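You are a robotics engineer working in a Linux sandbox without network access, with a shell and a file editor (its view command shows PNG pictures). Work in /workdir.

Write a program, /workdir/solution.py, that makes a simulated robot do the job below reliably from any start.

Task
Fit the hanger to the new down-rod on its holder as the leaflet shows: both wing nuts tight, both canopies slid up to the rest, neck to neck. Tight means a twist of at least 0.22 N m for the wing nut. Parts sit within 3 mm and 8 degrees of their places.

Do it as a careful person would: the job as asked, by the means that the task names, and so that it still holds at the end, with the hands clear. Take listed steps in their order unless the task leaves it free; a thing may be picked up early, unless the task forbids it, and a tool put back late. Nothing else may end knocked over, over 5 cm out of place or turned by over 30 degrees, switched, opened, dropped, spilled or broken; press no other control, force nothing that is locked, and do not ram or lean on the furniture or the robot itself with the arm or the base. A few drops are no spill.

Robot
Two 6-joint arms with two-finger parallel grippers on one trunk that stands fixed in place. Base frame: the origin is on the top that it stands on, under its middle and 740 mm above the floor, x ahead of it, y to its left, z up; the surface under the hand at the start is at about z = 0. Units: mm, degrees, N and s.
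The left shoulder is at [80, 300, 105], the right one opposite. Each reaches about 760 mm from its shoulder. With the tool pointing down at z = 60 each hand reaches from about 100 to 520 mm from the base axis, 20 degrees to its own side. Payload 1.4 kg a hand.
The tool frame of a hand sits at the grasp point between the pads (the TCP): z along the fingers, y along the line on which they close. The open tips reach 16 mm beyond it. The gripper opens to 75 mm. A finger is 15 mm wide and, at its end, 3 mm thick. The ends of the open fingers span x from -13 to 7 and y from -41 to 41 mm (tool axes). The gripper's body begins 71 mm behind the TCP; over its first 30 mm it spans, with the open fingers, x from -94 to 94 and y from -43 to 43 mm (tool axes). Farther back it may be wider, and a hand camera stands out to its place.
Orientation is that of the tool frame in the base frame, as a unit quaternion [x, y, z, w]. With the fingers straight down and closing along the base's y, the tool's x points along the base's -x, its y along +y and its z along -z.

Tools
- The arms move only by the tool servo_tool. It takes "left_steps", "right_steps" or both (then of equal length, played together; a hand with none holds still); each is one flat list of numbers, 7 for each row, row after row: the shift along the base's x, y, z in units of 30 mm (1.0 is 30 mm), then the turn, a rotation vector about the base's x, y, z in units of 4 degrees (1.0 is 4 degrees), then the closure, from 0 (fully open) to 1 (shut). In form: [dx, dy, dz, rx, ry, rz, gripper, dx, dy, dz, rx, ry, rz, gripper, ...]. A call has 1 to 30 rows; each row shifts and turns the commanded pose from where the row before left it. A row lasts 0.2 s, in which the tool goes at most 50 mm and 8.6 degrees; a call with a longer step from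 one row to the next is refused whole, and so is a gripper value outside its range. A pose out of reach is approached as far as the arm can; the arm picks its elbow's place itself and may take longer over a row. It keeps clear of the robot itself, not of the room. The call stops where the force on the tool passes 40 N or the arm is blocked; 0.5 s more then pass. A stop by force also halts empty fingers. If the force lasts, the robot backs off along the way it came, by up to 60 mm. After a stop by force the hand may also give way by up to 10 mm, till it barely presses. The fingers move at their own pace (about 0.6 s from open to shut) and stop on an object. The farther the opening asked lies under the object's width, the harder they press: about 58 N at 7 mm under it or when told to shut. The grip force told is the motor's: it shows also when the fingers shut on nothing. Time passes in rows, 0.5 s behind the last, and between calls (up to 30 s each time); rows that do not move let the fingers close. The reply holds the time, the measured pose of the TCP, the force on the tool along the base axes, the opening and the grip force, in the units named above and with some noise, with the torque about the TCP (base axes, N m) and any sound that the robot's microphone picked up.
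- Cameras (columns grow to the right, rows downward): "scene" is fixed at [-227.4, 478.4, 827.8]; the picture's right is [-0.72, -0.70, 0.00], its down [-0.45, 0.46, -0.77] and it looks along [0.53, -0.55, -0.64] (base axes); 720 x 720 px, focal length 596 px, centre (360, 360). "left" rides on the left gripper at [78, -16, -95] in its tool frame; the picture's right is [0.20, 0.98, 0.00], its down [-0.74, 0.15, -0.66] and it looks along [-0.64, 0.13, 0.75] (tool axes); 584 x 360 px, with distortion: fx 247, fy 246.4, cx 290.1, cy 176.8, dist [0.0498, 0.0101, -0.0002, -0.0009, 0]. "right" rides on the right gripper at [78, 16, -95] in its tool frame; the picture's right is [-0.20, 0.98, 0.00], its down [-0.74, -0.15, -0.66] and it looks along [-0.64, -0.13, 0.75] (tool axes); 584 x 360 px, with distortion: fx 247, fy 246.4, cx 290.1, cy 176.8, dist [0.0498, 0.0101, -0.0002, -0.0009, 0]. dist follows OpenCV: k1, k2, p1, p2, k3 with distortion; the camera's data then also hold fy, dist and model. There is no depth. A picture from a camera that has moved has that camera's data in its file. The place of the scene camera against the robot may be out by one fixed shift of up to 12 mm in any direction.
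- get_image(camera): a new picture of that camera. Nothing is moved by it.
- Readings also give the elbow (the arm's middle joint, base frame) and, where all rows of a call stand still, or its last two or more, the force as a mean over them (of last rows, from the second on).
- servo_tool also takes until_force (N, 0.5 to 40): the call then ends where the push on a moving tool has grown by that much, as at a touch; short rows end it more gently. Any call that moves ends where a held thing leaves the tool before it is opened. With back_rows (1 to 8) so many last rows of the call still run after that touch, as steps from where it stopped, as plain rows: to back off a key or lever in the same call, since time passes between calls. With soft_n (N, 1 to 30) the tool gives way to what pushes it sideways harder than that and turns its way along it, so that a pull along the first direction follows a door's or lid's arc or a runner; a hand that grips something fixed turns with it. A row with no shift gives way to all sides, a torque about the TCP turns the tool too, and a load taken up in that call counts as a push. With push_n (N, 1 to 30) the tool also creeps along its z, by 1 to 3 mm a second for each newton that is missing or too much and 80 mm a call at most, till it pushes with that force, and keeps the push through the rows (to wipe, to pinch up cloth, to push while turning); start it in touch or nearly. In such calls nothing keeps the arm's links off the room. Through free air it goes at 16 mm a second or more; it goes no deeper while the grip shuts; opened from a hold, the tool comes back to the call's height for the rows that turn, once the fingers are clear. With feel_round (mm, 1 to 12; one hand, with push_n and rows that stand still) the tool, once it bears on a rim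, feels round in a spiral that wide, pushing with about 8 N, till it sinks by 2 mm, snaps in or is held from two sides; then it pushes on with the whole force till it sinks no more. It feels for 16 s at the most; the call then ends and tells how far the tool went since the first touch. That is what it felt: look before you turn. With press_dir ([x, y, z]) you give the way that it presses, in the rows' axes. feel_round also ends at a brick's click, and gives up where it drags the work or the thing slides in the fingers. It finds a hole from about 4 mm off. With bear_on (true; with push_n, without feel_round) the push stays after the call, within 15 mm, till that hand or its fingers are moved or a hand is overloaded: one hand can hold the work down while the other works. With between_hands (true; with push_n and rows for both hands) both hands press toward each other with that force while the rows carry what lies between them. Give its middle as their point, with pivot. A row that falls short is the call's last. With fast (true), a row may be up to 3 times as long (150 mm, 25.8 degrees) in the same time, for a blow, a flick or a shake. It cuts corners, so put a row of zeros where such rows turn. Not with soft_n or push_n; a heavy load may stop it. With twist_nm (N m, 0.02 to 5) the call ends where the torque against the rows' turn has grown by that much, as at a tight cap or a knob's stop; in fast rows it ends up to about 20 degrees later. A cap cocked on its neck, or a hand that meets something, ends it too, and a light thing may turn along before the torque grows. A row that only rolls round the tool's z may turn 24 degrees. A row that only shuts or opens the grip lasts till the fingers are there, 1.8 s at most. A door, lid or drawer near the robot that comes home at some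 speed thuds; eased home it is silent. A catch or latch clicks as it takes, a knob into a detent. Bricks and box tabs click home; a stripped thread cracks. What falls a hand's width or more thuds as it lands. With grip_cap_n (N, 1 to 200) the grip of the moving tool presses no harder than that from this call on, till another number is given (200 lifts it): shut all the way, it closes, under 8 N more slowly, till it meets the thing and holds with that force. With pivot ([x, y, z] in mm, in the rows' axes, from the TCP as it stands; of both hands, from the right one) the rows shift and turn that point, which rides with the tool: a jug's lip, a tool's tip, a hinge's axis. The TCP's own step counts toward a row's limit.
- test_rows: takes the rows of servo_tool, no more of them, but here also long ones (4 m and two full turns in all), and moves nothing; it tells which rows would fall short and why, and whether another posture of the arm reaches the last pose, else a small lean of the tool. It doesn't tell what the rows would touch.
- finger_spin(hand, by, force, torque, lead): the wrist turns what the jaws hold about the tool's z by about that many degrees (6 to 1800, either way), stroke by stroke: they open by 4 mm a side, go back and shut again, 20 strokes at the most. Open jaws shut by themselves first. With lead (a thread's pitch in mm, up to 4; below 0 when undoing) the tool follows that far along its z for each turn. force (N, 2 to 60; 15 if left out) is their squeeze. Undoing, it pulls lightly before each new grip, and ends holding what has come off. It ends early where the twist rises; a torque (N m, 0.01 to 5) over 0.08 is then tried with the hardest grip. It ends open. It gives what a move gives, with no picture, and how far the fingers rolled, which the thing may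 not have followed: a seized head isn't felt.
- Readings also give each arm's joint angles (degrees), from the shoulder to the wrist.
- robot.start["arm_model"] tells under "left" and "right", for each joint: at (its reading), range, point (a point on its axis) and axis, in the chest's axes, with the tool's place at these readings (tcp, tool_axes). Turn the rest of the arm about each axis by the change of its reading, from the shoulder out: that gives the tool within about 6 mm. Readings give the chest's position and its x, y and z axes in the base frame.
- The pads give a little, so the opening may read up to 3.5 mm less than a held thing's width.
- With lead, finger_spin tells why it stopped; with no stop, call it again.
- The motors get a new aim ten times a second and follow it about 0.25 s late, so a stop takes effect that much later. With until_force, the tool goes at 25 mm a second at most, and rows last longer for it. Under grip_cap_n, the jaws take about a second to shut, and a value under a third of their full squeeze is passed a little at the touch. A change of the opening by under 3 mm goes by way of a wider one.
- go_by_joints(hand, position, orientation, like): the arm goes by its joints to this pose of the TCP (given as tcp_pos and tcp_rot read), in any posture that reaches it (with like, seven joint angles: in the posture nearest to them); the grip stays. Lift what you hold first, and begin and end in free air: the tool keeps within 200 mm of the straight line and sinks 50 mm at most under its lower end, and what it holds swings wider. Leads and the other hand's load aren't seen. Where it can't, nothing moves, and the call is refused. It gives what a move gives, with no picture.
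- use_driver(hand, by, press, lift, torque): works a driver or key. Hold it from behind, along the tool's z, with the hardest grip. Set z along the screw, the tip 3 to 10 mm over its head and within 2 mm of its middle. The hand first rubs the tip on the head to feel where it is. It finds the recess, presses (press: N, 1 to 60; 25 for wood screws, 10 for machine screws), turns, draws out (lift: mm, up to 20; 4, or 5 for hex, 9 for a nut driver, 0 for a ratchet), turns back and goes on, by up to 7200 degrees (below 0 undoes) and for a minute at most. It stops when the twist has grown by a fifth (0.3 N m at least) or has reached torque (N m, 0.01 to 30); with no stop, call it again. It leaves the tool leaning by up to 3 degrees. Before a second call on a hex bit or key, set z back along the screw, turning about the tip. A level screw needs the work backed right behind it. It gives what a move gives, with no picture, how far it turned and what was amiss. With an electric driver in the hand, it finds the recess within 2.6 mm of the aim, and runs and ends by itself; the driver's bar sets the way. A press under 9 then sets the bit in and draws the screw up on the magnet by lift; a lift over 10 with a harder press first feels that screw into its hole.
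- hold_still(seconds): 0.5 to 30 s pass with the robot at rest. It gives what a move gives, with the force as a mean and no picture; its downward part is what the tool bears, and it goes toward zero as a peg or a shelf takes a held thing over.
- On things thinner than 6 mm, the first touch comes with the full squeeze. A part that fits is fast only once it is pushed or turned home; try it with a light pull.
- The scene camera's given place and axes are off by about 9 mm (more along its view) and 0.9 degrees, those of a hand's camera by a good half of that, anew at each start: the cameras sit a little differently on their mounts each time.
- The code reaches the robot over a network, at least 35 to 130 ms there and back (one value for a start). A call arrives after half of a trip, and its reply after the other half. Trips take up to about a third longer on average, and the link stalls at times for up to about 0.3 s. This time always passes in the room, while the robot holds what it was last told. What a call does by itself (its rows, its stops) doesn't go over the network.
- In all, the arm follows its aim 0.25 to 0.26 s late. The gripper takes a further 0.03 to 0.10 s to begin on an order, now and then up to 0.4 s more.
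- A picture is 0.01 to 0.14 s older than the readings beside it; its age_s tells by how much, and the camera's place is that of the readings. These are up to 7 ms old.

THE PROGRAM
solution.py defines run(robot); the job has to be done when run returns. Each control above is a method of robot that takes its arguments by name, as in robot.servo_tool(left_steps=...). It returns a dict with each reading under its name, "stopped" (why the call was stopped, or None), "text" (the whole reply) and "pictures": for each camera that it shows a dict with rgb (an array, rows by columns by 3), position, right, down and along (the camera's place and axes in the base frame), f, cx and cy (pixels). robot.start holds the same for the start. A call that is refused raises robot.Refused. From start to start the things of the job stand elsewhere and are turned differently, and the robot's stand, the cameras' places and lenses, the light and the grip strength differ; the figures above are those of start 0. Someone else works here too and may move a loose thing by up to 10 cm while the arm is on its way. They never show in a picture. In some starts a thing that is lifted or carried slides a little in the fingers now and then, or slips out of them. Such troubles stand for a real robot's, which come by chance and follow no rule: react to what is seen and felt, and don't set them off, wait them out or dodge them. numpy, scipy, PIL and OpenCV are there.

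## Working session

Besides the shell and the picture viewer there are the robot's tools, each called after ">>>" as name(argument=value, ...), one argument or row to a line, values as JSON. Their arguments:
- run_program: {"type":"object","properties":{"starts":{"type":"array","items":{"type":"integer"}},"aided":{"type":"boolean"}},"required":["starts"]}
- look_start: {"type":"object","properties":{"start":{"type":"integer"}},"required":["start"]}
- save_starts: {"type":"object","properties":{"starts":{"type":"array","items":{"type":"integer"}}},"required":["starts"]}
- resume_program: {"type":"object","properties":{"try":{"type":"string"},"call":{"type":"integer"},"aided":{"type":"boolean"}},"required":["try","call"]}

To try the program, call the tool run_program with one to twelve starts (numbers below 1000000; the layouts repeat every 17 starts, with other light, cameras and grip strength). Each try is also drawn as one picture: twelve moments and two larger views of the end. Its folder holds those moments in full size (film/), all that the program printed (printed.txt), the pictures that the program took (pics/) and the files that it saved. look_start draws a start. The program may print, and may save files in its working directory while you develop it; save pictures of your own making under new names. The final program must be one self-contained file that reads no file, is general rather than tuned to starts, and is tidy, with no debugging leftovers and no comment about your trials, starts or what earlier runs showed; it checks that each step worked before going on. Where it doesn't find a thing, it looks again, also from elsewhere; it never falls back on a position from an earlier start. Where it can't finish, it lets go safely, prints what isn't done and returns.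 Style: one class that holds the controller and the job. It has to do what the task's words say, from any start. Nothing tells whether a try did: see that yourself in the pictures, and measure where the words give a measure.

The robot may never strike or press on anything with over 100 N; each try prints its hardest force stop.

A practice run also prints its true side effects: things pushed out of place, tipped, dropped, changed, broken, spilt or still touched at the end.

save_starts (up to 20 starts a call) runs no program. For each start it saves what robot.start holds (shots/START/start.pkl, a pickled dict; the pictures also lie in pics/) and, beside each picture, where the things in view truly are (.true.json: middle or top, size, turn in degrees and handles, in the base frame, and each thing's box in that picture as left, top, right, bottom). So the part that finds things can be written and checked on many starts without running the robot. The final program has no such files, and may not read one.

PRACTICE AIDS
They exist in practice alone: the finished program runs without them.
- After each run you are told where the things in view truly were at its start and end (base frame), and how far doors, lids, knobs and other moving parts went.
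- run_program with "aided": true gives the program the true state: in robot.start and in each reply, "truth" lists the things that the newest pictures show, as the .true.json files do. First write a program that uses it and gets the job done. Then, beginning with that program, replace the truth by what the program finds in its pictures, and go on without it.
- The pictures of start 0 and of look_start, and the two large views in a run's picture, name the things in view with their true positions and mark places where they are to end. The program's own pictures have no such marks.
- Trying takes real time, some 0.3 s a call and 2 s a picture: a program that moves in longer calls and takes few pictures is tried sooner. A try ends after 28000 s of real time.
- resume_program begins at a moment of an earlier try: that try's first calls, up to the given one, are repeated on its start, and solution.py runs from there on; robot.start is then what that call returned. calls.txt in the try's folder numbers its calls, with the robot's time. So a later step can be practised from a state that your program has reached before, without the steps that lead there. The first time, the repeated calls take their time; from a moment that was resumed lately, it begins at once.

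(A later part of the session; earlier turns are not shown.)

```bash
cd /workdir && cat src/a_geometry.py src/b_models.py
```

```text
import os

os.environ.setdefault("OPENBLAS_NUM_THREADS", "1")

from itertools import islice
from types import SimpleNamespace as Record

import cv2
import numpy as np
from scipy.spatial import cKDTree
from scipy.spatial.transform import Rotation

cv2.setNumThreads(1)

# --------------------------------------------------------------------------
# Poses: 4 x 4 matrices, in millimetres and degrees
# --------------------------------------------------------------------------

X, Y, Z = np.eye(3)


def unit(v):
    v = np.asarray(v, float)
    return v / (np.linalg.norm(v, axis=-1, keepdims=True) + 1e-12)


def turn(axis, degrees=1.0):
    """Rotation matrix for the rotation vector axis * degrees."""
    return cv2.Rodrigues(np.radians(np.asarray(axis, float) * degrees))[0]


def turn_of(matrix):
    """Rotation vector in degrees."""
    return np.degrees(Rotation.from_matrix(matrix[..., :3, :3]).as_rotvec())


def turn_onto(a, b):
    """The least rotation that takes direction a to direction b."""
    axis = np.cross(a, b)
    sine = np.linalg.norm(axis)
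    if sine < 1e-9:
        return np.eye(3) if np.dot(a, b) > 0 else turn(unit(np.cross(a, [0.3, 0.5, 0.8])), 180)
    return turn(axis / sine, np.degrees(np.arctan2(sine, np.dot(a, b))))


def angle_between(a, b):
    return np.degrees(np.arccos(np.clip(unit(a) @ unit(b), -1, 1)))


def wrap(angle, period=360.0):
    return (angle + period / 2) % period - period / 2


def heading(v):
    return np.degrees(np.arctan2(v[1], v[0]))


def pose(position=(0, 0, 0), rotation=None):
    result = np.eye(4)
    result[:3, 3] = position
    if rotation is not None:
        result[:3, :3] = rotation
    return result


def inverse(frame):
    return pose(-frame[:3, 3] @ frame[:3, :3], frame[:3, :3].T)


def apply(frame, points):
    return np.asarray(points, float) @ frame[:3, :3].T + frame[:3, 3]


def shifted(frame, shift):
    return pose(frame[:3, 3] + shift, frame[:3, :3])


def turned(frame, rotation, about=None):
    about = frame[:3, 3] if about is None else about
    return pose(about + rotation @ (frame[:3, 3] - about), rotation @ frame[:3, :3])


def nudged(frame, step):
    """Shift by step[:3] and turn about the frame's origin by step[3:], both in the outer axes."""
    return pose(frame[:3, 3] + step[:3], turn(step[3:]) @ frame[:3, :3])


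def difference(target, frame):
    """The step with which nudged takes frame to target."""
    return np.r_[target[:3, 3] - frame[:3, 3], turn_of(target[:3, :3] @ frame[:3, :3].T)]


# --------------------------------------------------------------------------
# The arms: base, shoulder, elbow, wrist pitch, wrist yaw and roll
# --------------------------------------------------------------------------

HANDS = ("left", "right")
ROOTS = {"left": pose((60, 300, 105)), "right": pose((60, -300, 105))}
JOINT_AXES = np.array([Z, Y, Y, Y, X, Z])
JOINT_SPINS = np.cross(np.eye(3), JOINT_AXES[:, None])
JOINT_STEPS = np.array([[0, 0, 0], [20, 0, 0], [0, 0, 264], [-60, 0, 245], [0, 0, 73.6], [0, 0, 0]], float)
WRIST_TO_TOOL = np.array([44.0, 0.0, 166.7])
JOINT_LOW = np.array([-148.0, -88.0, 30.0, -88.0, -88.0, -118.0])
JOINT_HIGH = np.array([148.0, 118.0, 175.0, 88.0, 88.0, 118.0])
LINK_MASSES = ((1, 1.4, (0, 0, 130)), (2, 1.0, (-55, 0, 125)), (3, 0.45, (-20, 0, 60)),
               (4, 0.4, (0, 0, 35)), (5, 0.7, (10, 0, 80)))
DOWN = np.diag([-1.0, 1.0, -1.0])


def link_frames(root, joints):
    """For postures (..., 6): the frames (..., 7, 4, 4) of the six links and, last, of the tool."""
    angles = np.radians(joints)[..., None, None]
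    links = np.tile(np.eye(4), np.shape(joints) + (1, 1))
    links[..., :3, :3] += np.sin(angles) * JOINT_SPINS + (1 - np.cos(angles)) * (JOINT_SPINS @ JOINT_SPINS)
    links[..., :3, 3] = JOINT_STEPS
    frames = [root]
    for joint in range(6):
        frames.append(frames[-1] @ links[..., joint, :, :])
    return np.stack(frames[1:] + [frames[-1] @ pose(WRIST_TO_TOOL)], -3)


def tool_at(root, joints):
    return link_frames(root, joints)[..., -1, :, :]


def joints_for(root, tool):
    """Joint angles for tool poses (..., 4, 4); out of reach, the elbow's angle falls below its range."""
    tool = inverse(root) @ tool
    axes = tool[..., :3, :3]
    wrist = tool[..., :3, 3] - axes @ WRIST_TO_TOOL
    base = np.arctan2(wrist[..., 1], wrist[..., 0])
    cos, sin = np.cos(base)[..., None], np.sin(base)[..., None]
    ahead = cos * axes[..., 0, :] + sin * axes[..., 1, :]
    aside = cos * axes[..., 1, :] - sin * axes[..., 0, :]
    pitch = np.arctan2(ahead[..., 2], axes[..., 2, 2]) % (2 * np.pi)
    yaw = -np.arcsin(np.clip(aside[..., 2], -1, 1))
    roll = np.arctan2(aside[..., 0], aside[..., 1])
    link = JOINT_STEPS[4, 2]
    reach = np.hypot(wrist[..., 0], wrist[..., 1]) - JOINT_STEPS[1, 0] - link * np.sin(pitch)
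    height = wrist[..., 2] - link * np.cos(pitch)
    upper, fore = JOINT_STEPS[2, 2], np.linalg.norm(JOINT_STEPS[3])
    cosine = (reach ** 2 + height ** 2 - upper ** 2 - fore ** 2) / (2 * upper * fore)
    bend = np.arccos(np.clip(cosine, -1, 1))
    shoulder = np.arctan2(reach, height) - np.arctan2(fore * np.sin(bend), upper + fore * np.cos(bend))
    elbow = bend + np.arctan2(-JOINT_STEPS[3, 0], JOINT_STEPS[3, 2])
    return np.degrees(np.stack([base, shoulder, elbow, pitch - shoulder - elbow, yaw, roll], -1))


def joint_margin(joints):
    return np.minimum(joints - JOINT_LOW, JOINT_HIGH - joints).min(-1)


def gravity_torques(joints):
    frames = link_frames(np.eye(4), joints)
    axes = np.einsum("...ijk,ik->...ij", frames[..., :6, :3, :3], JOINT_AXES)
    torques = np.zeros(np.shape(joints))
    for link, mass, middle in LINK_MASSES:
        levers = (frames[..., link, :3, :] @ np.r_[middle, 1])[..., None, :] - frames[..., :6, :3, 3]
        torques[..., :link + 1] += mass * 9.81e-3 * np.cross(levers, axes)[..., :link + 1, 2]
    return torques


# --------------------------------------------------------------------------
# Meshes of convex quadrilaterals
# --------------------------------------------------------------------------

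MAT, WOOD, STEEL, BRASS, RUBBER, BROWN, HAND, OTHER = range(8)


def loft(rings, material):
    """The surface through closed rings that run anticlockwise, from the bottom outwards and up."""
    rings = np.asarray(rings, float)
    ahead = np.roll(rings, -1, 1)
    quads = np.stack([rings[:-1], ahead[:-1], ahead[1:], rings[1:]], 2)
    normals = unit(np.cross(quads[..., 2, :] - quads[..., 0, :], quads[..., 3, :] - quads[..., 1, :]))
    ends = np.concatenate([np.stack([rings[1:-1], ahead[1:-1]], 2), np.stack([rings[:-1], rings[1:]], 2)])
    sides = np.concatenate([np.stack([normals[:-1], normals[1:]], 2),
                            np.stack([np.roll(normals, 1, 1), normals], 2)])
    ends, sides = ends.reshape(-1, 2, 3), sides.reshape(-1, 2, 3)
    bent = (sides[:, 0] * sides[:, 1]).sum(1) < 0.9999
    quads, normals = quads.reshape(-1, 4, 3), normals.reshape(-1, 3)
    return Record(quads=quads, normals=normals, materials=np.full(len(quads), material),
                  edges=ends[bent], sides=sides[bent])


def joined(*meshes):
    return Record(**{name: np.concatenate([vars(mesh)[name] for mesh in meshes]) for name in vars(meshes[0])})


def placed(mesh, frame):
    axes = frame[:3, :3].T
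    return Record(quads=apply(frame, mesh.quads), normals=mesh.normals @ axes, materials=mesh.materials,
                  edges=apply(frame, mesh.edges), sides=mesh.sides @ axes)


def ring(outline, z):
    return np.c_[outline, np.full(len(outline), z)]


def circle(radius, count, start=0.0):
    angles = np.radians(start + np.arange(count) * 360.0 / count)
    return radius * np.c_[np.cos(angles), np.sin(angles)]


def lathe(profile, material, count=24, start=0.0):
    """The body of revolution about z of a profile of (radius, z) pairs."""
    return loft([ring(circle(radius, count, start), z) for radius, z in profile], material)


def tube(outer, inner, low, high, material, count=24):
    profile = [(inner, low), (outer, low), (outer, high), (inner, high), (inner, low), (outer, low)]
    return lathe(profile, material, count)


def prism(bottom, top, material):
    """The convex body between two quadrilaterals."""
    bottom, top = np.asarray(bottom, float), np.asarray(top, float)
    mesh = loft([bottom * 0 + bottom.mean(0), bottom, top, top * 0 + top.mean(0)], material)
    keep = [0, 4, 5, 6, 7, 8]
    mesh.quads, mesh.normals, mesh.materials = mesh.quads[keep], mesh.normals[keep], mesh.materials[keep]
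    mesh.quads[0], mesh.quads[-1] = bottom[::-1], top
    return mesh


def box(x0, x1, y0, y1, z0, z1, material=WOOD):
    outline = np.array([[x0, y0], [x1, y0], [x1, y1], [x0, y1]])
    return prism(ring(outline, z0), ring(outline, z1), material)
# --------------------------------------------------------------------------
# Solids (boxes and upright cylinders) for clearance checks
# --------------------------------------------------------------------------


def block(x0, x1, y0, y1, z0, z1, frame=np.eye(4), is_round=False):
    """One row: middle, axes, half sizes and whether it is round about its z."""
    low, high = np.array([x0, y0, z0], float), np.array([x1, y1, z1], float)
    return np.r_[apply(frame, (low + high) / 2), frame[:3, :3].T.ravel(), np.abs(high - low) / 2, is_round][None]


def drum(radius, low, high, frame=np.eye(4)):
    return block(-radius, radius, -radius, radius, low, high, frame, True)


def moved(solids, frame):
    axes = solids[:, 3:12].reshape(-1, 3, 3) @ frame[:3, :3].T
    return np.c_[apply(frame, solids[:, :3]), axes.reshape(-1, 9), solids[:, 12:]]


def distances(solids, points):
    """Signed distances (solids, points)."""
    axes = solids[:, 3:12].reshape(-1, 3, 3).astype(np.float32)
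    local = np.abs(axes @ points.T.astype(np.float32) - axes @ solids[:, :3, None].astype(np.float32))
    is_round = solids[:, 15] > 0
    local[is_round, 0] = np.hypot(local[is_round, 0], local[is_round, 1])
    local[is_round, 1] = -1e3
    local -= solids[:, 12:15, None].astype(np.float32)
    return np.sqrt((np.maximum(local, 0) ** 2).sum(1)) + np.minimum(local.max(1), 0)


def screened(solids, eyes, points):
    """Whether any solid, taken as a box, stands between each eye and each point: (eyes, points)."""
    hidden = np.zeros((len(eyes), len(points)), bool)
    for solid in solids.astype(np.float32):
        start, end = (((places - solid[:3]) @ solid[3:12].reshape(3, 3).T).astype(np.float32) for places in (eyes, points))
        pace = 1 / (end - start[:, None] + 1e-4)
        first, second = ((side * solid[12:15] - start[:, None]) * pace for side in (-1, 1))
        enter, leave = np.minimum(first, second).max(2), np.maximum(first, second).min(2)
        hidden |= (enter < leave) & (enter < 1) & (leave > 0)
    return hidden


def beads(start, end, radius, count):
    return np.c_[np.linspace(start, end, count), np.full(count, radius)]


# --------------------------------------------------------------------------
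# The gripper, in the tool's frame
# --------------------------------------------------------------------------

TIP = 16.0
OPEN = 75.0
# Sections of a finger: z, front x, back x, inner and outer face from the jaw's plane.
FINGER = np.array([[-56, 6.2, -86.0, 4.3, 24.0], [-44, 5.8, -63.0, 3.2, 20.9], [-32, 5.8, -47.9, 1.9, 15.9],
                   [-20, 5.7, -36.5, 1.1, 10.8], [-8, 5.4, -25.2, 0.0, 6.8], [4, 5.55, -15.9, 0.0, 4.7],
                   [12, 5.4, -9.1, 0.0, 3.4], [TIP, 5.1, -4.6, 0.0, 2.8]])
BODY_BALLS = np.concatenate([
    beads([-84, -36, -78], [-4, -36, -78], 16, 4), beads([-84, 36, -78], [-4, 36, -78], 16, 4),
    beads([-84, 0, -78], [-4, 0, -78], 16, 4), beads([-44, 0, -105], [-44, 0, -175], 36, 3),
    [[-80, 0, -105, 22]], beads([0, 0, -135], [55, 0, -115], 15, 3)])
LINK_BALLS = ((1, beads([0, 0, 170], [0, 0, 264], 48, 3)), (2, beads([-60, 0, 40], [-60, 0, 245], 42, 5)),
              (3, beads([-40, 0, 10], [0, 0, 74], 42, 3)))


def finger_mesh(width):
    fingers = []
    for side in (-1, 1):
        rings = []
        for z, front, back, inner, outer in FINGER:
            low, high = sorted((side * (width / 2 + inner), side * (width / 2 + outer)))
            rings.append(ring([[back, low], [front, low], [front, high], [back, high]], z))
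        fingers.append(loft(rings + [rings[-1] * 0 + rings[-1].mean(0)], HAND))
    return joined(*fingers)


def gripper_mask(view, tool, width):
    """Where the gripper covers its own camera's picture."""
    mask = np.zeros(view.rgb.shape[:2], np.uint8)
    roots = [box(-60, 8, *sorted((side * width / 2, side * (width / 2 + 27))), -68, -47) for side in (-1, 1)]
    for quad in project(view, apply(tool, joined(finger_mesh(width), *roots).quads)):
        cv2.fillConvexPoly(mask, np.round(quad.clip(-2000, 2000) * 8).astype(np.int32), 1, shift=3)
    mask[int(project(view, apply(tool, [[-5, -40, -60], [-5, 40, -60]]))[:, 1].min()) - 12:] = 1
    return cv2.dilate(mask, cv2.getStructuringElement(cv2.MORPH_ELLIPSE, (5, 5)))


def finger_balls():
    """Balls (x, y from the jaw's plane, z, radius) over one finger."""
    balls = []
    for z in (TIP, 13, 10, 6, 2, -3, -9, -16, -24, -33, -44, -56, -64):
        front, back, inner, outer = (np.interp(z, FINGER[:, 0], column) for column in FINGER.T[1:])
        count = int((front - back) / (4 + (TIP - z) / 5)) + 2
        balls += [beads([back, y, z], [front, y, z], max(0, -z - 3) / 16, count) for y in (inner, outer)]
    return np.concatenate(balls)


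FINGER_BALLS = finger_balls()


def gripper_balls(hand, width):
    finger = FINGER_BALLS + [0, width / 2, 0, 0]
    camera = [[85, -18 if hand == "left" else 18, -103, 20]]
    return np.concatenate([finger, finger * [1, -1, 1, 1], BODY_BALLS, camera])


# --------------------------------------------------------------------------
# The bench, in a frame on the table under the holder's outer pocket
# --------------------------------------------------------------------------

PITCH = 64.0
HOLDER_TOP = 40.0
POCKET_DEPTH = 5.5
REST_END = -221.0


def plate_with_hole(x, y0, y1, low, high, hole, floor, material):
    """A block of half width x with an upright hole down to the floor; the hole's outline starts towards +x."""
    middle, count = hole.mean(0), len(hole)
    corners = np.array([[x, middle[1]], [x, y1], [-x, y1], [-x, middle[1]], [-x, y0], [x, y0], [x, middle[1]]])
    marks = np.round(np.array([0, 0.14, 0.36, 0.5, 0.64, 0.86, 1]) * count)
    rim = np.stack([np.interp(np.arange(count), marks, column) for column in corners.T], 1)
    rings = [ring(hole, low), ring(rim, low), ring(rim, high), ring(hole, high), ring(hole, floor)]
    return loft(rings + [ring(rim, low) if floor == low else ring(hole * 0 + middle, floor)], material)


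def bench_models():
    """The mesh and the solids of the holder, the tray, the racks and the peg board."""
    boxes = [(-26, 26, -207, -92, 0, 8), (-26, 26, REST_END, -207, 0, 43), (-174.8, 70, 86.1, 236.1, 0, 8),
             (-143, -127, -214, 46, 0, 3), (-168.3, -152.5, -505, -315, 0, 3), (65, 78, -632, -448, 0, 77.5)]
    meshes = [plate_with_hole(26, low, high, 0, HOLDER_TOP, circle(9, 6) + [0, y], HOLDER_TOP - 0.1, WOOD)
              for y, low, high in ((0, -32, 26), (-PITCH, -92, -32))]
    meshes[0].materials[-6:] = OTHER
    solids = [block(-26, 26, -92, 26, 0, HOLDER_TOP)]
    for side in (-1, 1):
        boxes += [(*sorted((side * 10.5, side * 20)), REST_END, -207, 43, 54),
                  (-166.8, -133, 157.1 + side * 38, 165.1 + side * 38, 8, 16),
                  (-179.3, -141.5, -418 + side * 95.4, -402 + side * 95.4, 0, 8)]
        boxes += [(x, x + 7.6, -418 + side * 95.4, -402 + side * 95.4, 8, 16) for x in (-179.3, -149.1)]
        boxes += [(-151, -119, -88 + side * y, -80 + side * y, 0, 12) for y in (48, 92)]
        cup, peg = pose((39.5, 161.1 + side * 38, 0)), pose((65, -540 + side * 54, 52), turn(Y, -81))
        meshes += [placed(tube(12, 8.8, 8, 11.5, WOOD, 16), cup),
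                   placed(lathe([(8.5, 0), (8.5, 56), (0, 56)], WOOD, 16), peg)]
        solids += [drum(12, 0, 11.5, cup), drum(9, 0, 57, peg)]
    solids += [block(*sizes) for sizes in boxes]
    return joined(*meshes, *[box(*sizes) for sizes in boxes]), np.concatenate(solids)


BENCH_MESH, WOODEN_SOLIDS = bench_models()
# The leaflet on its stand, the wall with its window, and the test board with its lamp, motor and leads.
ROOM_SOLIDS = np.concatenate([
    block(-4, 25, -215, 215, 0, 305, pose((66, -157, 76), turn(Y, 21))), block(120, 275, -340, 26, 76, 200),
    block(55, 275, -380, 66, 58, 80), block(66, 275, -365, -325, 0, 60), block(66, 275, 11, 51, 0, 60),
    block(270, 400, -1200, 1200, 0, 900), block(198, 275, -1200, 330, 142, 182), block(240, 275, -1200, 330, 180, 900),
    block(5, 242, 379, 1200, 0, 13), drum(25, 0, 114, pose((31, 404, 0))), drum(101, 0, 74, pose((152, 478, 0))),
    block(60, 175, 455, 600, 0, 175), block(5, 80, 430, 1200, 0, 90), block(60, 275, 590, 1200, 0, 400),
    block(-255, -35, 320, 1200, 0, 14)])
BENCH_SOLIDS = np.r_[WOODEN_SOLIDS, ROOM_SOLIDS]
ROBOT_SOLIDS = np.concatenate([drum(55, 0, 60), block(-120, 35, -35, 35, 0, 1000)]
                              + [drum(60, 0, 150, pose((60, y, 0))) for y in (-300, 300)]
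                              + [block(20, 100, y - 102, y + 102, 0, 5) for y in (-300, 300)])


# --------------------------------------------------------------------------
# The parts, each in a frame at its middle with z along its bore or shank
# --------------------------------------------------------------------------


def bolt_mesh():
    return joined(lathe([(0, -21), (7.45, -21), (7.45, -16.1), (0, -16.1)], STEEL, 6),
                  lathe([(3.85, -16.1), (3.85, 20.1), (3.1, 20.9), (0, 20.9)], STEEL, 14))


def strap_mesh():
    halves = [plate_with_hole(12.9, *sorted((0, side * 47)), -1.3, 1.3, circle(4.55, 16) + [0, side * PITCH / 2],
                              -1.3, STEEL) for side in (-1, 1)]
    return placed(joined(*halves), pose(rotation=turn(Z, 90)))


def reel_mesh():
    return lathe([(6.9, -8.6), (20.1, -8.6), (20.1, -7.6), (15.6, -2), (15.6, 2), (20.1, 7.6), (20.1, 8.6),
                  (6.9, 8.6), (6.9, -8.6), (20.1, -8.6)], RUBBER, 28)


def nut_mesh():
    edge = np.array([[7.3, -7.8], [18.4, 0.1], [19.3, 5.7], [17.2, 8.8], [12.1, 8.2], [5.9, -0.7]])
    middle = edge * 0 + edge.mean(0)
    wing = loft([ring(middle, -1.8), ring(edge, -1.8), ring(edge, 1.8), ring(middle, 1.8)], BRASS)
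    return joined(tube(7.55, 4.3, -8.7, -0.4, BRASS, 18),
                  *[placed(wing, pose(rotation=turn(Z, angle) @ turn(X, 90))) for angle in (0, 180)])


def rod_mesh():
    radius, meshes = 9.35, []
    for x in (-ROD_HOLE, ROD_HOLE):
        flat = circle(4.25, 14)
        rim = np.c_[flat + [x, 0], np.sqrt(radius ** 2 - flat[:, 1] ** 2) + 0.05]
        hole = loft([rim, rim * 0 + [x, 0, radius + 0.3]], OTHER)
        hole.edges = np.stack([rim, np.roll(rim, -1, 0)], 1)
        out, inward = unit(hole.edges.mean(1) * [0, 1, 1]), unit([x, 0, radius] - hole.edges.mean(1))
        hole.sides = np.stack([unit(out + 0.35 * inward), unit(out - 0.35 * inward)], 1)
        meshes += [hole, placed(hole, pose(rotation=turn(X, 180)))]
    return joined(placed(tube(radius, 8.4, -150.2, 150.2, BROWN), pose(rotation=turn(Y, 90))), *meshes)


DOME = [(13.5, -10.3), (18.5, -8.8), (26.8, -2.3), (32, 2.7), (36.3, 8.7), (38.7, 14.7), (40, 20.7)]
CANOPY_PROFILE = np.array([(10.4, -26), (13.5, -26), *DOME, (40, 25.6), (38.4, 25.6),
                           *[(radius - 1.8, z + 1) for radius, z in DOME[:1:-1]], (10.4, -6.3), (10.4, -26), (13.5, -26)])
TILTS = np.arange(-37.5, 60.1, 7.5)


def pad_point(tilt, depth):
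    """The point of the pad that lies depth above the finger's lowest point, with the camera tilted down by tilt."""
    aside, _, down = turn(Y, -tilt)
    corners = np.array([[FINGER[-1, 1], 0, TIP], [FINGER[-1, 2], 0, TIP]])
    low, high = corners[np.argsort(-corners @ down)]
    share = min(0.5, 0.45 * depth / max((low - high) @ down, 1e-6))
    return ((low + share * (high - low)) @ aside) * aside + (low @ down - depth) * down


def pinching(point, closing, down, tilt, depth):
    """The tool pose that comes along down, tilted about the closing direction, and reaches depth past the point."""
    return pose(point, np.c_[np.cross(closing, down), closing, down] @ turn(Y, -tilt)) @ pose(-pad_point(tilt, depth))


def canopy_holds():
    """Tool poses in the canopy's frame that pinch its rim or its neck and keep clear of the rest, with their widths."""
    wall = cKDTree(np.concatenate([np.linspace(a, b, 12) for a, b in zip(CANOPY_PROFILE, CANOPY_PROFILE[1:])]))
    holds = []
    for side in (-1, 1):
        for tilt in TILTS:
            rim = pinching((39.2, -side * np.interp(tilt, (0, 60), (-2, 5)), 20), side * X, -Z, tilt, 4.5)
            neck = pinching((0, 0, -21), side * Y, -X, tilt, 7)
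            for tool, width, opening, least in ((rim, 3.0, 15, 2.5), (neck, 27.0, 30.5, 1.6)):
                balls = gripper_balls("left", opening)
                x, y, z = apply(tool, balls[:, :3]).T
                if (wall.query(np.c_[np.hypot(x, y), z])[0] - balls[:, 3]).min() > least:
                    holds += [(pose(rotation=turn(Z, angle)) @ tool, width) for angle in range(0, 360, 15)]
    return holds


def pinches_round(heights, width, depths, count=24):
    """Pinches (point, closing direction, width, depth of the fingertips under the point) across a round part."""
    return [[0, 0, z, *direction, 0, width, depth] for z in heights for direction in circle(1, count) for depth in depths]


def kind_of(name, mesh, solids, balls, pinches, turns, flips, rests, holds=(), slack=9, force=200):
    """turns and flips give the part's symmetry; rests are its tilts about x and y when it lies on a flat top."""
    rotations = [turn(Z, angle) @ turn(X, flip) for angle in np.arange(turns) * 360 / turns for flip in (0, 180)[:1 + flips]]
    corners = np.unique(mesh.quads.reshape(-1, 3).round(2), axis=0)
    rests = [turn([*tilt, 0]) for tilt in rests]
    return Record(name=name, mesh=mesh, solids=np.concatenate(solids), balls=np.array(balls, float), corners=corners,
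                  pinches=np.array(pinches, float).reshape(-1, 8), holds=list(holds), slack=slack, force=force, turns=turns,
                  radius=np.linalg.norm(corners, axis=1).max(),
                  symmetries=np.array([pose(rotation=rotation) for rotation in rotations]),
                  rests=[pose((0, 0, -(corners @ rest[2]).min()), rest) for rest in rests])


ROD_HOLE = 135.2
ALONG_X = pose(rotation=turn(Y, 90))
BOLT = kind_of("bolt", bolt_mesh(), [drum(7.5, -21, -16), drum(4, -16, 21)], beads(-14 * Z, 14 * Z, 8, 3),
               pinches_round((2, 10), 7.8, (3.5, 9)), 6, False, [(0, 0), (94.2, 0)])
STRAP = kind_of("strap", strap_mesh(), [block(-47, 47, -13, 13, -1.5, 1.5)],
                np.r_[beads([-45, -11, 0], [45, -11, 0], 3, 9), beads([-45, 11, 0], [45, 11, 0], 3, 9)],
                [[x, 0, 0, 0, side, 0, 26, 1.4] for x in (-14, -7, 0, 7, 14) for side in (-1, 1)], 2, True, [(0, 0)])
BUSH = kind_of("bush", tube(6.4, 4.45, -9.1, 9.1, BRASS, 18), [drum(6.5, -9.3, 9.3)], beads(-4 * Z, 4 * Z, 8, 2),
               pinches_round((0,), 13, (2, 5)), 24, True, [(0, 0), (90, 0)])
ROD = kind_of("rod", rod_mesh(), [drum(9.5, -150, 150, ALONG_X)], beads(-145 * X, 145 * X, 10.5, 22),
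              [[x, 0, 0, 0, *direction, 19, 6] for x in (-75, -55, -35, 35, 55, 75) for direction in circle(1, 24)],
              2, True, [(0, 0)])
REEL = kind_of("reel", reel_mesh(), [drum(20, -9, 9)], np.c_[ring(circle(12, 8), 0), np.full(8, 11)],
               pinches_round((0,), 40, (8,)), 24, True, [(0, 0)])
WASHER = kind_of("washer", tube(11.95, 4.45, -0.8, 0.8, STEEL), [drum(12, -1, 1)],
                 np.c_[ring(circle(10, 8), 0), np.full(8, 2.5)], pinches_round((0,), 24, (0.9,)), 24, True, [(0, 0)],
                 force=12)
NUT = kind_of("wing nut", nut_mesh(), [drum(7.5, -9, -0.5), block(-19.5, 19.5, -2, 2, -4, 9)],
              [[0, 0, -3, 8], [-13, 0, 3, 7], [13, 0, 3, 7]],
              [[0, 0, -4.5, 0, side, 0, 15, 3] for side in (-1, 1)]
              + [[0, 0, -4.5, side, 0, 0, 38.6, 3] for side in (-1, 1)], 2, False, [(0, 0), (123, 0)])
CANOPY = kind_of("canopy", lathe(CANOPY_PROFILE, BROWN, 30),
                 [drum(13.5, -26, -10), drum(24, -10, -4), drum(32, -4, 3), drum(40, 3, 26)],
                 np.r_[np.c_[ring(circle(25, 10), 12), np.full(10, 17)], [[0, 0, -14, 17]]],
                 [], 24, False, [(0, 0), (56.7, 0), (180, 0)], canopy_holds(), slack=12)
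KINDS = (CANOPY, ROD, STRAP, REEL, WASHER, BOLT, NUT, BUSH)


# --------------------------------------------------------------------------
# The leaflet's steps
# --------------------------------------------------------------------------

LEAD = 1.25
BOLT_TOP = 76.5
ROD_HEIGHT = 52.5
ROD_END = -PITCH - ROD_HOLE - 150.2
NUT_HEIGHT = 76.0


def target_of(frames, entry=0.0, marks=((0, 0, 0),), bolts=(), way=-Z, approach=18.0, sweep=0, care=1.0):
    """Where a part goes: it meets its place entry before home, going along way; marks are the mouths of its bores."""
    return Record(frames=frames, entry=entry, marks=np.array(marks, float), bolts=bolts, way=way, approach=approach,
                  sweep=sweep, care=care)


def in_pocket(bolt):
    floor = HOLDER_TOP - POCKET_DEPTH
    return target_of([pose((0, -PITCH * bolt, floor + 21))], POCKET_DEPTH, [(0, -PITCH * bolt, floor)])


def over_bolts(bolts, bottom, height, aside=0.0):
    marks = np.array([(0, -PITCH * bolt, bottom) for bolt in bolts])
    return target_of([pose(marks.mean(0) + (0, aside, height / 2), turn(Z, 90))], BOLT_TOP - bottom, marks, bolts)


def on_thread(bolt, sweep):
    frames = [pose((0, -PITCH * bolt, NUT_HEIGHT), turn(Z, yaw)) for yaw in range(0, 180, 15)]
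    bottom = NUT_HEIGHT - 8.7
    return target_of(frames, BOLT_TOP - bottom, [(0, -PITCH * bolt, bottom)], (bolt,), sweep=sweep, care=0.3)


def on_rod(rim_first, home=True):
    """A canopy's place on the rod: home, or only so far on that it hangs safely."""
    middle = (REST_END - 25.6 - 52 * (not rim_first)) if home else ROD_END + (38 if rim_first else 8)
    mouth = middle + (-6.3 if rim_first else 26)
    frame = pose((0, middle, ROD_HEIGHT), turn(X, -90 if rim_first else 90))
    return target_of([frame], mouth - ROD_END, [(0, mouth, ROD_HEIGHT)], way=Y, approach=45 if rim_first else 18, care=0.5)


STEPS = [("the outer bolt", BOLT, [in_pocket(0)]),
         ("the inner bolt", BOLT, [in_pocket(1)]),
         ("the lower strap", STRAP, [over_bolts((0, 1), HOLDER_TOP, 3)]),
         ("the bush", BUSH, [over_bolts((0,), 43, 18.6)]),
         ("the rod", ROD, [over_bolts((1,), 43, 19, -ROD_HOLE)]),
         ("the reel", REEL, [over_bolts((0,), 43, 18)]),
         ("the upper strap", STRAP, [over_bolts((0, 1), 62, 3)]),
         ("the outer washer", WASHER, [over_bolts((0,), 65.3, 2)]),
         ("the inner washer", WASHER, [over_bolts((1,), 65.3, 2)]),
         ("the inner wing nut", NUT, [on_thread(1, sweep) for sweep in (150, 120, 105)]),
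         ("the outer wing nut", NUT, [on_thread(0, sweep) for sweep in (150, 120, 105)]),
         ("the first canopy", CANOPY, [on_rod(True), on_rod(True, home=False)]),
         ("the second canopy", CANOPY, [on_rod(False), on_rod(False, home=False)])]
```

```bash
cd /workdir && sed -n 1,330p src/e_job.py
```

```text
# --------------------------------------------------------------------------
# The controller and the job
# --------------------------------------------------------------------------

DEAD_BAND = np.array([0.07, 0.23, 0.16, 0.42, 0.38, 0.45])
LEAST_STEP = np.array([0.02, 0.02, 0.025, 0.04, 0.05, 0.12])
BASE_PLAY = 0.12
WRIST_PLAY = np.array([0, 0, 0, 0.2, 0.2, 0])
# An arm's errors: joint offsets, give under gravity, passing slack, and its foot's shift and tilt.
OFFSETS, GIVE, SLACK, FOOT = slice(0, 6), slice(6, 12), slice(12, 18), slice(18, 23)
USUAL_ERRORS = np.r_[np.zeros(6), 0, 0.035, 0.07, 0.15, 0.2, 0, np.zeros(8), -1, 0, -0.6]
ERROR_SIZES = np.r_[1.6, 1.6, 1.8, 2.8, 2.6, 2.8, 0.001, 0.015, 0.05, 0.12, 0.15, 0.1,
                    0.11, 0.07, 0.08, 0.09, 0.09, 0.12, 9, 3, 2, 0.3, 0.4]
STAND_SIZES = np.array([14.0, 14.0, 1.0])
WATCHED = slice(-6, None)
VIEW_NOISE = spread_of(0.15, 0.15, 0.15, 0.04, 0.04, 0.04)
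GRIP_DOUBT = spread_of(0.6, 0.3, 0.6, 0.7, 1.5, 1.5)
SLIDE = spread_of(3, 0.3, 3, 1, 7, 1)
BOLT_PLAY = np.c_[spread_of(0.25, 0.25, 0.1, 0, 0, 1), [0.3, 0, 0, 0, 0.8, 0], [0, -0.3, 0, 0.8, 0, 0]]
ROD_PLAY = np.c_[spread_of(0.3, 0.4, 0.3, 0.05, 1, 0.01), [0.8, 0, 0, 0, 0, 0.34]]
PARKED = np.array([70.0, -25, 105, 70, 0, 0])
TIGHT = 0.4
UNSEEN = block(-380, 200, -740, 360, 0, 48)
UNDER_SHELF = block(88, 275, -349, 35, 0, 60)
WORKROOM = block(-45, 45, -420, 30, 0, 100)
SPOTS = lattice(np.arange(-370, 211, 20), np.arange(-710, 331, 20), [14])
PECKS = np.array([[0, 0], [0, 0], [0.8, 0], [-0.8, 0], [0, 0.7], [0, -0.7], [1.5, 0], [-1.5, 0]])
TWISTS = (0, 0, 0, 0, 0, 0, 10, -10, 10, -10, 20, -20)


class Trouble(Exception):
    """A step did not work as meant."""


class Missing(Trouble):
    """A part is not where it was last seen."""


class HangerFitter:
    """All poses are kept in the bench's frame; only readings and aims are in the robot's base frame."""

    def __init__(self, robot):
        self.robot = robot
        self.errors = np.r_[np.zeros(3), USUAL_ERRORS, USUAL_ERRORS, np.zeros(6)]
        self.sizes = np.r_[STAND_SIZES, ERROR_SIZES, ERROR_SIZES, np.zeros(6)]
        self.watched = None
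        self.doubt = np.diag(self.sizes ** 2)
        self.arms = {}
        for k, hand in enumerate(HANDS):
            reading = self.reading_in(robot.start, hand)
            self.arms[hand] = Record(
                name=hand, index=3 + len(ERROR_SIZES) * k + np.arange(len(ERROR_SIZES)), aim=reading, closure=0.0,
                joints=joints_for(ROOTS[hand], reading), play=0.0, bias=np.zeros(6),
                load=None, parked=PARKED * [1 - 2 * k, 1, 1, 1, 1, 1],
                given_mount=inverse(reading) @ camera_of(robot.start["pictures"][hand]), mount=None)
        self.note(robot.start)
        self.things, self.bolts, self.rod, self.chance = [], [], None, np.random.default_rng(0)
        self.searching, self.last_seen = True, None

    # ---- where the arms truly are ----

    @staticmethod
    def reading_in(reply, hand):
        return pose(reply[hand + "_tcp_pos"], Rotation.from_quat(reply[hand + "_tcp_rot"]).as_matrix())

    def note(self, reply):
        self.reply = reply
        for hand, arm in self.arms.items():
            self.note_pose(arm, self.reading_in(reply, hand))
            arm.width = reply[hand + "_gripper_width"]
            arm.force = np.array(reply[hand + "_contact_force"])

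    def note_pose(self, arm, reading):
        """Take a new reading; what was known of the joints' slack fades as they move."""
        joints = joints_for(ROOTS[arm.name], reading)
        keep = np.ones(len(self.errors))
        keep[arm.index[SLACK]] = np.exp(-np.abs(joints - arm.joints).max() / 25 - np.abs(joints - arm.joints) / 8)
        self.errors *= keep
        self.doubt = self.doubt * np.outer(keep, keep) + np.diag((1 - keep ** 2) * self.sizes ** 2)
        arm.play = np.clip(arm.play + joints[0] - arm.joints[0], -BASE_PLAY, BASE_PLAY)
        arm.joints, arm.reading = joints, reading

    def root(self, arm, errors=None):
        errors = self.errors if errors is None else errors
        foot = errors[arm.index[FOOT]]
        stand = pose((*errors[:2], 0), turn(Z, errors[2]))
        return stand @ ROOTS[arm.name] @ pose(foot[:3], turn([*foot[3:], 0]))

    def joint_errors(self, arm, joints, errors=None):
        own = (self.errors if errors is None else errors)[arm.index]
        torques = gravity_torques(joints)
        return own[OFFSETS] + own[GIVE] * torques + own[SLACK] + WRIST_PLAY * np.tanh(torques / 0.15)

    def posture(self, arm, errors=None):
        return arm.joints + self.joint_errors(arm, arm.joints, errors) - arm.play * np.eye(6)[0]

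    def tool(self, arm, errors=None):
        return tool_at(self.root(arm, errors), self.posture(arm, errors))

    def picture(self, arm):
        picture = self.robot.get_image(camera=arm.name)["pictures"][arm.name]
        self.note_pose(arm, camera_of(picture) @ inverse(arm.given_mount))
        view = Record(rgb=picture["rgb"], lens=lens_of(picture), camera=arm.mount, fields={}, width=arm.width, arm=arm)
        view.hidden = None if arm.mount is None else gripper_mask(view, np.eye(4), arm.width)
        return view

    def find_mount(self, arm, views):
        """Where the camera sits on the gripper, from the fingers in views at several openings."""
        def rim(line):
            return (line.materials[:, 0] != line.materials[:, 1]) & (line.points[:, 2] > -45)

        shifts, scores = lattice(*[np.arange(-15, 15.1, 1.5)] * 3), 0
        for view in views:
            view.camera = arm.given_mount
            line = outline(view, finger_mesh(view.width), np.eye(4))
            line = subset(line, rim(line) & (line.points[:, 2] > -25))
            scores = scores + edge_scores(view, line.points - shifts[:, None], line.normals, 3).sum(1)
        centre = pose(arm.given_mount[:3, 3])
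        found = fit(views, [placed(finger_mesh(view.width), inverse(centre)) for view in views], centre,
                    spread_of(4, 4, 4, 0.3, 0.3, 0.3), (5, 3, 2, 2), keep=lambda line: rim(
                        Record(materials=line.materials, points=apply(centre, line.points))),
                    errors=np.r_[-shifts[scores.argmax()] / 4, 0, 0, 0])
        arm.mount = centre @ inverse(found.frame) @ arm.given_mount
        return found.share

    def camera_slopes(self, arm, point):
        """How a point that rides with the camera moves and turns with each of the errors."""
        tool, slopes = self.tool(arm), np.zeros((6, len(self.errors)))
        rider = inverse(tool) @ pose(point)
        for k in (0, 1, 2, *arm.index):
            errors = self.errors.copy()
            errors[k] += 0.01
            slopes[:, k] = difference(self.tool(arm, errors) @ rider, tool @ rider) / 0.01
        return slopes

    def unsureness(self, arm):
        """How far the tool may be from where it is thought to be."""
        slopes = self.camera_slopes(arm, self.tool(arm)[:3, 3])[:3]
        return min(1.5 * np.sqrt(np.linalg.eigvalsh(slopes @ self.doubt @ slopes.T)[-1]), 35.0)

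    def absorb(self, found, slopes, spread, doubt):
        """Update the errors from a fit within the spread, whose pose depends on them by the slopes."""
        gain = doubt @ np.linalg.solve(spread, slopes).T
        self.errors = self.errors + gain @ found.errors
        self.doubt = doubt - gain @ (np.eye(6) - found.doubt) @ gain.T
        if self.watched:
            self.watched.frame = nudged(self.watched.frame, self.errors[WATCHED])
            self.watched.spread = root_of(self.doubt[WATCHED, WATCHED])
        self.errors[WATCHED] = 0

    def place_camera(self, arm, view):
        """Set the view's camera from the readings, and improve it and the arm's errors from the bench's edges."""
        camera = view.camera = self.tool(arm) @ arm.mount
        centre = pose(camera[:3, 3])
        slopes = -self.camera_slopes(arm, camera[:3, 3])
        mesh, around = placed(BENCH_MESH, inverse(centre)), self.scenery(bench=False)
        more = np.zeros(len(self.errors))
        more[arm.index] = 0.3 * ERROR_SIZES
        best = None
        for doubt in (self.doubt, self.doubt + np.diag(more ** 2)):
            spread = root_of(slopes @ doubt @ slopes.T + VIEW_NOISE ** 2)
            found = fit_bench(view, mesh, centre, spread, around)
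            needed = max(np.interp(found.loose, (1.5, 5), (0.45, 0.6)), best[0].share + 0.1 if best else 0)
            if found.share > needed and found.support > np.interp(found.loose, (1.5, 8), (20, 110)):
                best = found, slopes, spread, doubt
            if found.loose > 8 or found.share > 0.58 or found.total < 200:
                break
        view.anchored = best is not None
        view.found = best[0] if best else found  #dev
        if best:
            self.absorb(*best)
            view.camera = nudged(camera, -best[2] @ best[0].errors)
        view.tool = view.camera @ inverse(arm.mount)
        return view

    def scenery(self, without=(), bench=True):
        meshes = [placed(thing.kind.mesh, thing.frame) for thing in self.things
                  if not any(thing is skipped for skipped in without)] + [BENCH_MESH] * bench
        return joined(*meshes) if meshes else None

    def look(self, arm):
        view = self.picture(arm)
        self.carry_along(arm, self.tool(arm))
        self.place_camera(arm, view)
        self.carry_along(arm, view.tool)
        return view

    @staticmethod
    def carry_along(arm, tool):
        if arm.load:
            arm.load.thing.frame = tool @ arm.load.grip

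    def calibrate(self):
        """Find the cameras' true mounts from pictures of the fingers at several openings."""
        views = {hand: [] for hand in HANDS}
        for closure in (0.0, 0.5, 0.8, 1.0):
            rows = [0.0] * 6 + [closure]
            self.note(self.robot.servo_tool(left_steps=rows * 3, right_steps=rows * 3))
            for hand, arm in self.arms.items():
                arm.closure = closure
                views[hand].append(self.picture(arm))
        for hand, arm in self.arms.items():
            self.find_mount(arm, views[hand])

    # ---- moving ----

    def send(self, arm, aims, still=0, **options):
        """Play a row for each aim, then rows that stand still. False where the robot stopped short."""
        rows, last = [], arm.aim
        for aim in aims:
            step = difference(aim, last)
            count = int(max(np.linalg.norm(step[:3]) / 48, np.linalg.norm(step[3:]) / 8.4)) + 1
            rows += [np.r_[step[:3] / 30 / count, step[3:] / 4 / count, arm.closure]] * count
            last = aim
        rows += [np.r_[np.zeros(6), arm.closure]] * still
        for first in range(0, len(rows), 30):
            steps = {arm.name + "_steps": np.concatenate(rows[first:first + 30]).tolist()}
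            self.note(self.robot.servo_tool(**steps, **options))
            if self.reply["stopped"] or "out of reach" in self.reply["text"]:
                arm.aim = arm.reading
                return False
        arm.aim = last
        return True

    def follow(self, arm, postures, still=0, **options):
        """Go through true postures, each joint's aim leading by what its friction holds it back."""
        wanted = postures - self.joint_errors(arm, postures)
        wanted = postures - self.joint_errors(arm, wanted)
        aims, last, play, way = [], arm.joints - arm.play * np.eye(6)[0], arm.play, np.zeros(6)
        for joints in wanted:
            moving = np.abs(joints - last) > LEAST_STEP
            way, last = np.where(moving, np.sign(joints - last), way), np.where(moving, joints, last)
            play = way[0] * BASE_PLAY if way[0] else play
            aims.append(joints + arm.bias + way * DEAD_BAND + play * np.eye(6)[0])
        return self.send(arm, tool_at(ROOTS[arm.name], np.array(aims)), still, **options)

    def other(self, arm):
        return self.arms[HANDS[arm.name == "left"]]

    def stand(self):
        return pose((*self.errors[:2], 0), turn(Z, self.errors[2]))

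    def obstacles(self, arm, without=(), planning=False):
        """All that this arm must keep off; when planning, the other arm counts as parked."""
        other = self.other(arm)
        loads = [held.load.thing for held in self.arms.values() if held.load]
        things = [moved(thing.kind.solids, thing.frame) for thing in self.things
                  if not any(thing is skipped for skipped in (*without, *loads))]
        links = link_frames(self.root(other), other.parked if planning else self.posture(other))
        return np.concatenate([BENCH_SOLIDS, moved(ROBOT_SOLIDS, self.stand()), arm_solids(links), *things]
                              + [UNSEEN] * self.searching)

    def balls(self, arm):
        balls = gripper_balls(arm.name, arm.width)
        if arm.load:
            own = arm.load.thing.kind.balls
            balls = np.r_[balls, np.c_[apply(arm.load.grip, own[:, :3]), own[:, 3]]]
        return balls

    def travel(self, arm, goal, still=0):
        """Go to a tool pose through free air, the slower the nearer anything is."""
        root, balls, solids = self.root(arm), self.balls(arm), self.obstacles(arm)
        path = free_path(root, self.posture(arm), joints_for(root, goal), balls, solids, 22 + self.unsureness(arm))
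        if path is None:
            raise Trouble("no free way")
        tools = tool_at(root, path)
        lengths = np.linalg.norm(np.diff(carried(tools, balls), axis=0), axis=2).max(1)
        turns = np.linalg.norm(turn_of(tools[1:, :3, :3] @ tools[:-1, :3, :3].transpose(0, 2, 1)), axis=1)
        speeds = np.clip(8 + 1.2 * clearance(root, path, balls, solids), 10, 45)
        times = np.r_[0, np.cumsum(np.maximum(lengths / speeds[1:], turns / 7.5))]
        ramp = np.linspace(0, 1, int(times[-1]) + 4)[1:]
        ramp = np.cumsum(np.minimum(np.minimum(ramp, ramp[::-1]) * len(ramp) / 3, 1))
        postures = np.stack([np.interp(ramp / ramp[-1] * times[-1], times, column) for column in path.T], 1)
        if not self.follow(arm, postures, still):
            raise Trouble("the arm was stopped on its way")

    def park(self, arm):
        if np.abs(self.posture(arm) - arm.parked).max() > 5:
            self.travel(arm, tool_at(self.root(arm), arm.parked))

    def glide(self, arm, goal, speed=6.0, still=0, **options):
        """Go straight to a tool pose, by speed millimetres a row."""
        step = difference(goal, self.tool(arm))
        count = int(max(np.linalg.norm(step[:3]), 2 * np.linalg.norm(step[3:])) / speed) + 1
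        return self.follow(arm, joints_for(self.root(arm), between(self.tool(arm), goal, count)), still, **options)

    def settle(self, arm, goal, way=-Z, tolerance=0.45, tries=8):
        """Bring the tool to a pose, more closely across the way than along it; every move scatters a little."""
        for attempt in range(tries):
            error = difference(goal, self.tool(arm))[:3]
            along = error @ way
            if np.hypot(np.linalg.norm(error - along * way), along / 2.5) < tolerance * (1 + attempt / 10):
                break
            if not self.glide(arm, goal, still=2):
                raise Trouble("the hand was stopped")
            arm.bias += 0.25 * np.clip(joints_for(self.root(arm), goal) - self.posture(arm), -0.5, 0.5)

    def set_jaws(self, arm, opening, still=2, **options):
        arm.closure = float(np.clip(1 - opening / OPEN, 0, 1))
        self.send(arm, [], still, **options)

    def shut(self, arm, force):
        for _ in range(4):
            before = arm.width
            self.set_jaws(arm, 0, still=2, grip_cap_n=force)
            if abs(arm.width - before) < 0.5 or self.reply[arm.name + "_gripper_force"] > 0.5 * min(force, 50):
                break

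    # ---- choosing poses ----

    def reach_costs(self, arm, tools):
        """The postures for tool poses, and a cost that grows as they near the joints' limits."""
        joints = joints_for(self.root(arm), tools)
        margin = joint_margin(joints - self.joint_errors(arm, arm.joints))
        return joints, np.where(margin > 3, np.maximum(14 - margin, 0) ** 2 / 40, np.inf)

    def pose_costs(self, arm, stages, opening, solids, extra=np.zeros((0, 4))):
        """Costs for hands that pass through stages: pairs of tool poses and the gap wanted there."""
        costs, balls = 0, np.r_[gripper_balls(arm.name, opening), extra]
        stages = [(*self.reach_costs(arm, tools), gap) for tools, gap in stages]
        costs = np.max([cost for _, cost, _ in stages], 0)
        for joints, _, wanted in stages:
            left = np.flatnonzero(np.isfinite(costs))
            if len(left):
                unique, back = np.unique(joints[left].round(2), axis=0, return_inverse=True)
                gaps = clearance(self.root(arm), unique, balls, solids, spare=4.0)[back.ravel()]
                costs[left] += np.where(gaps > 1.2, 3 * np.maximum(1 - gaps / wanted, 0) ** 2, np.inf)
        return costs

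    def lookouts(self, arm, points, near, far, unlike=(), steep=50):
```

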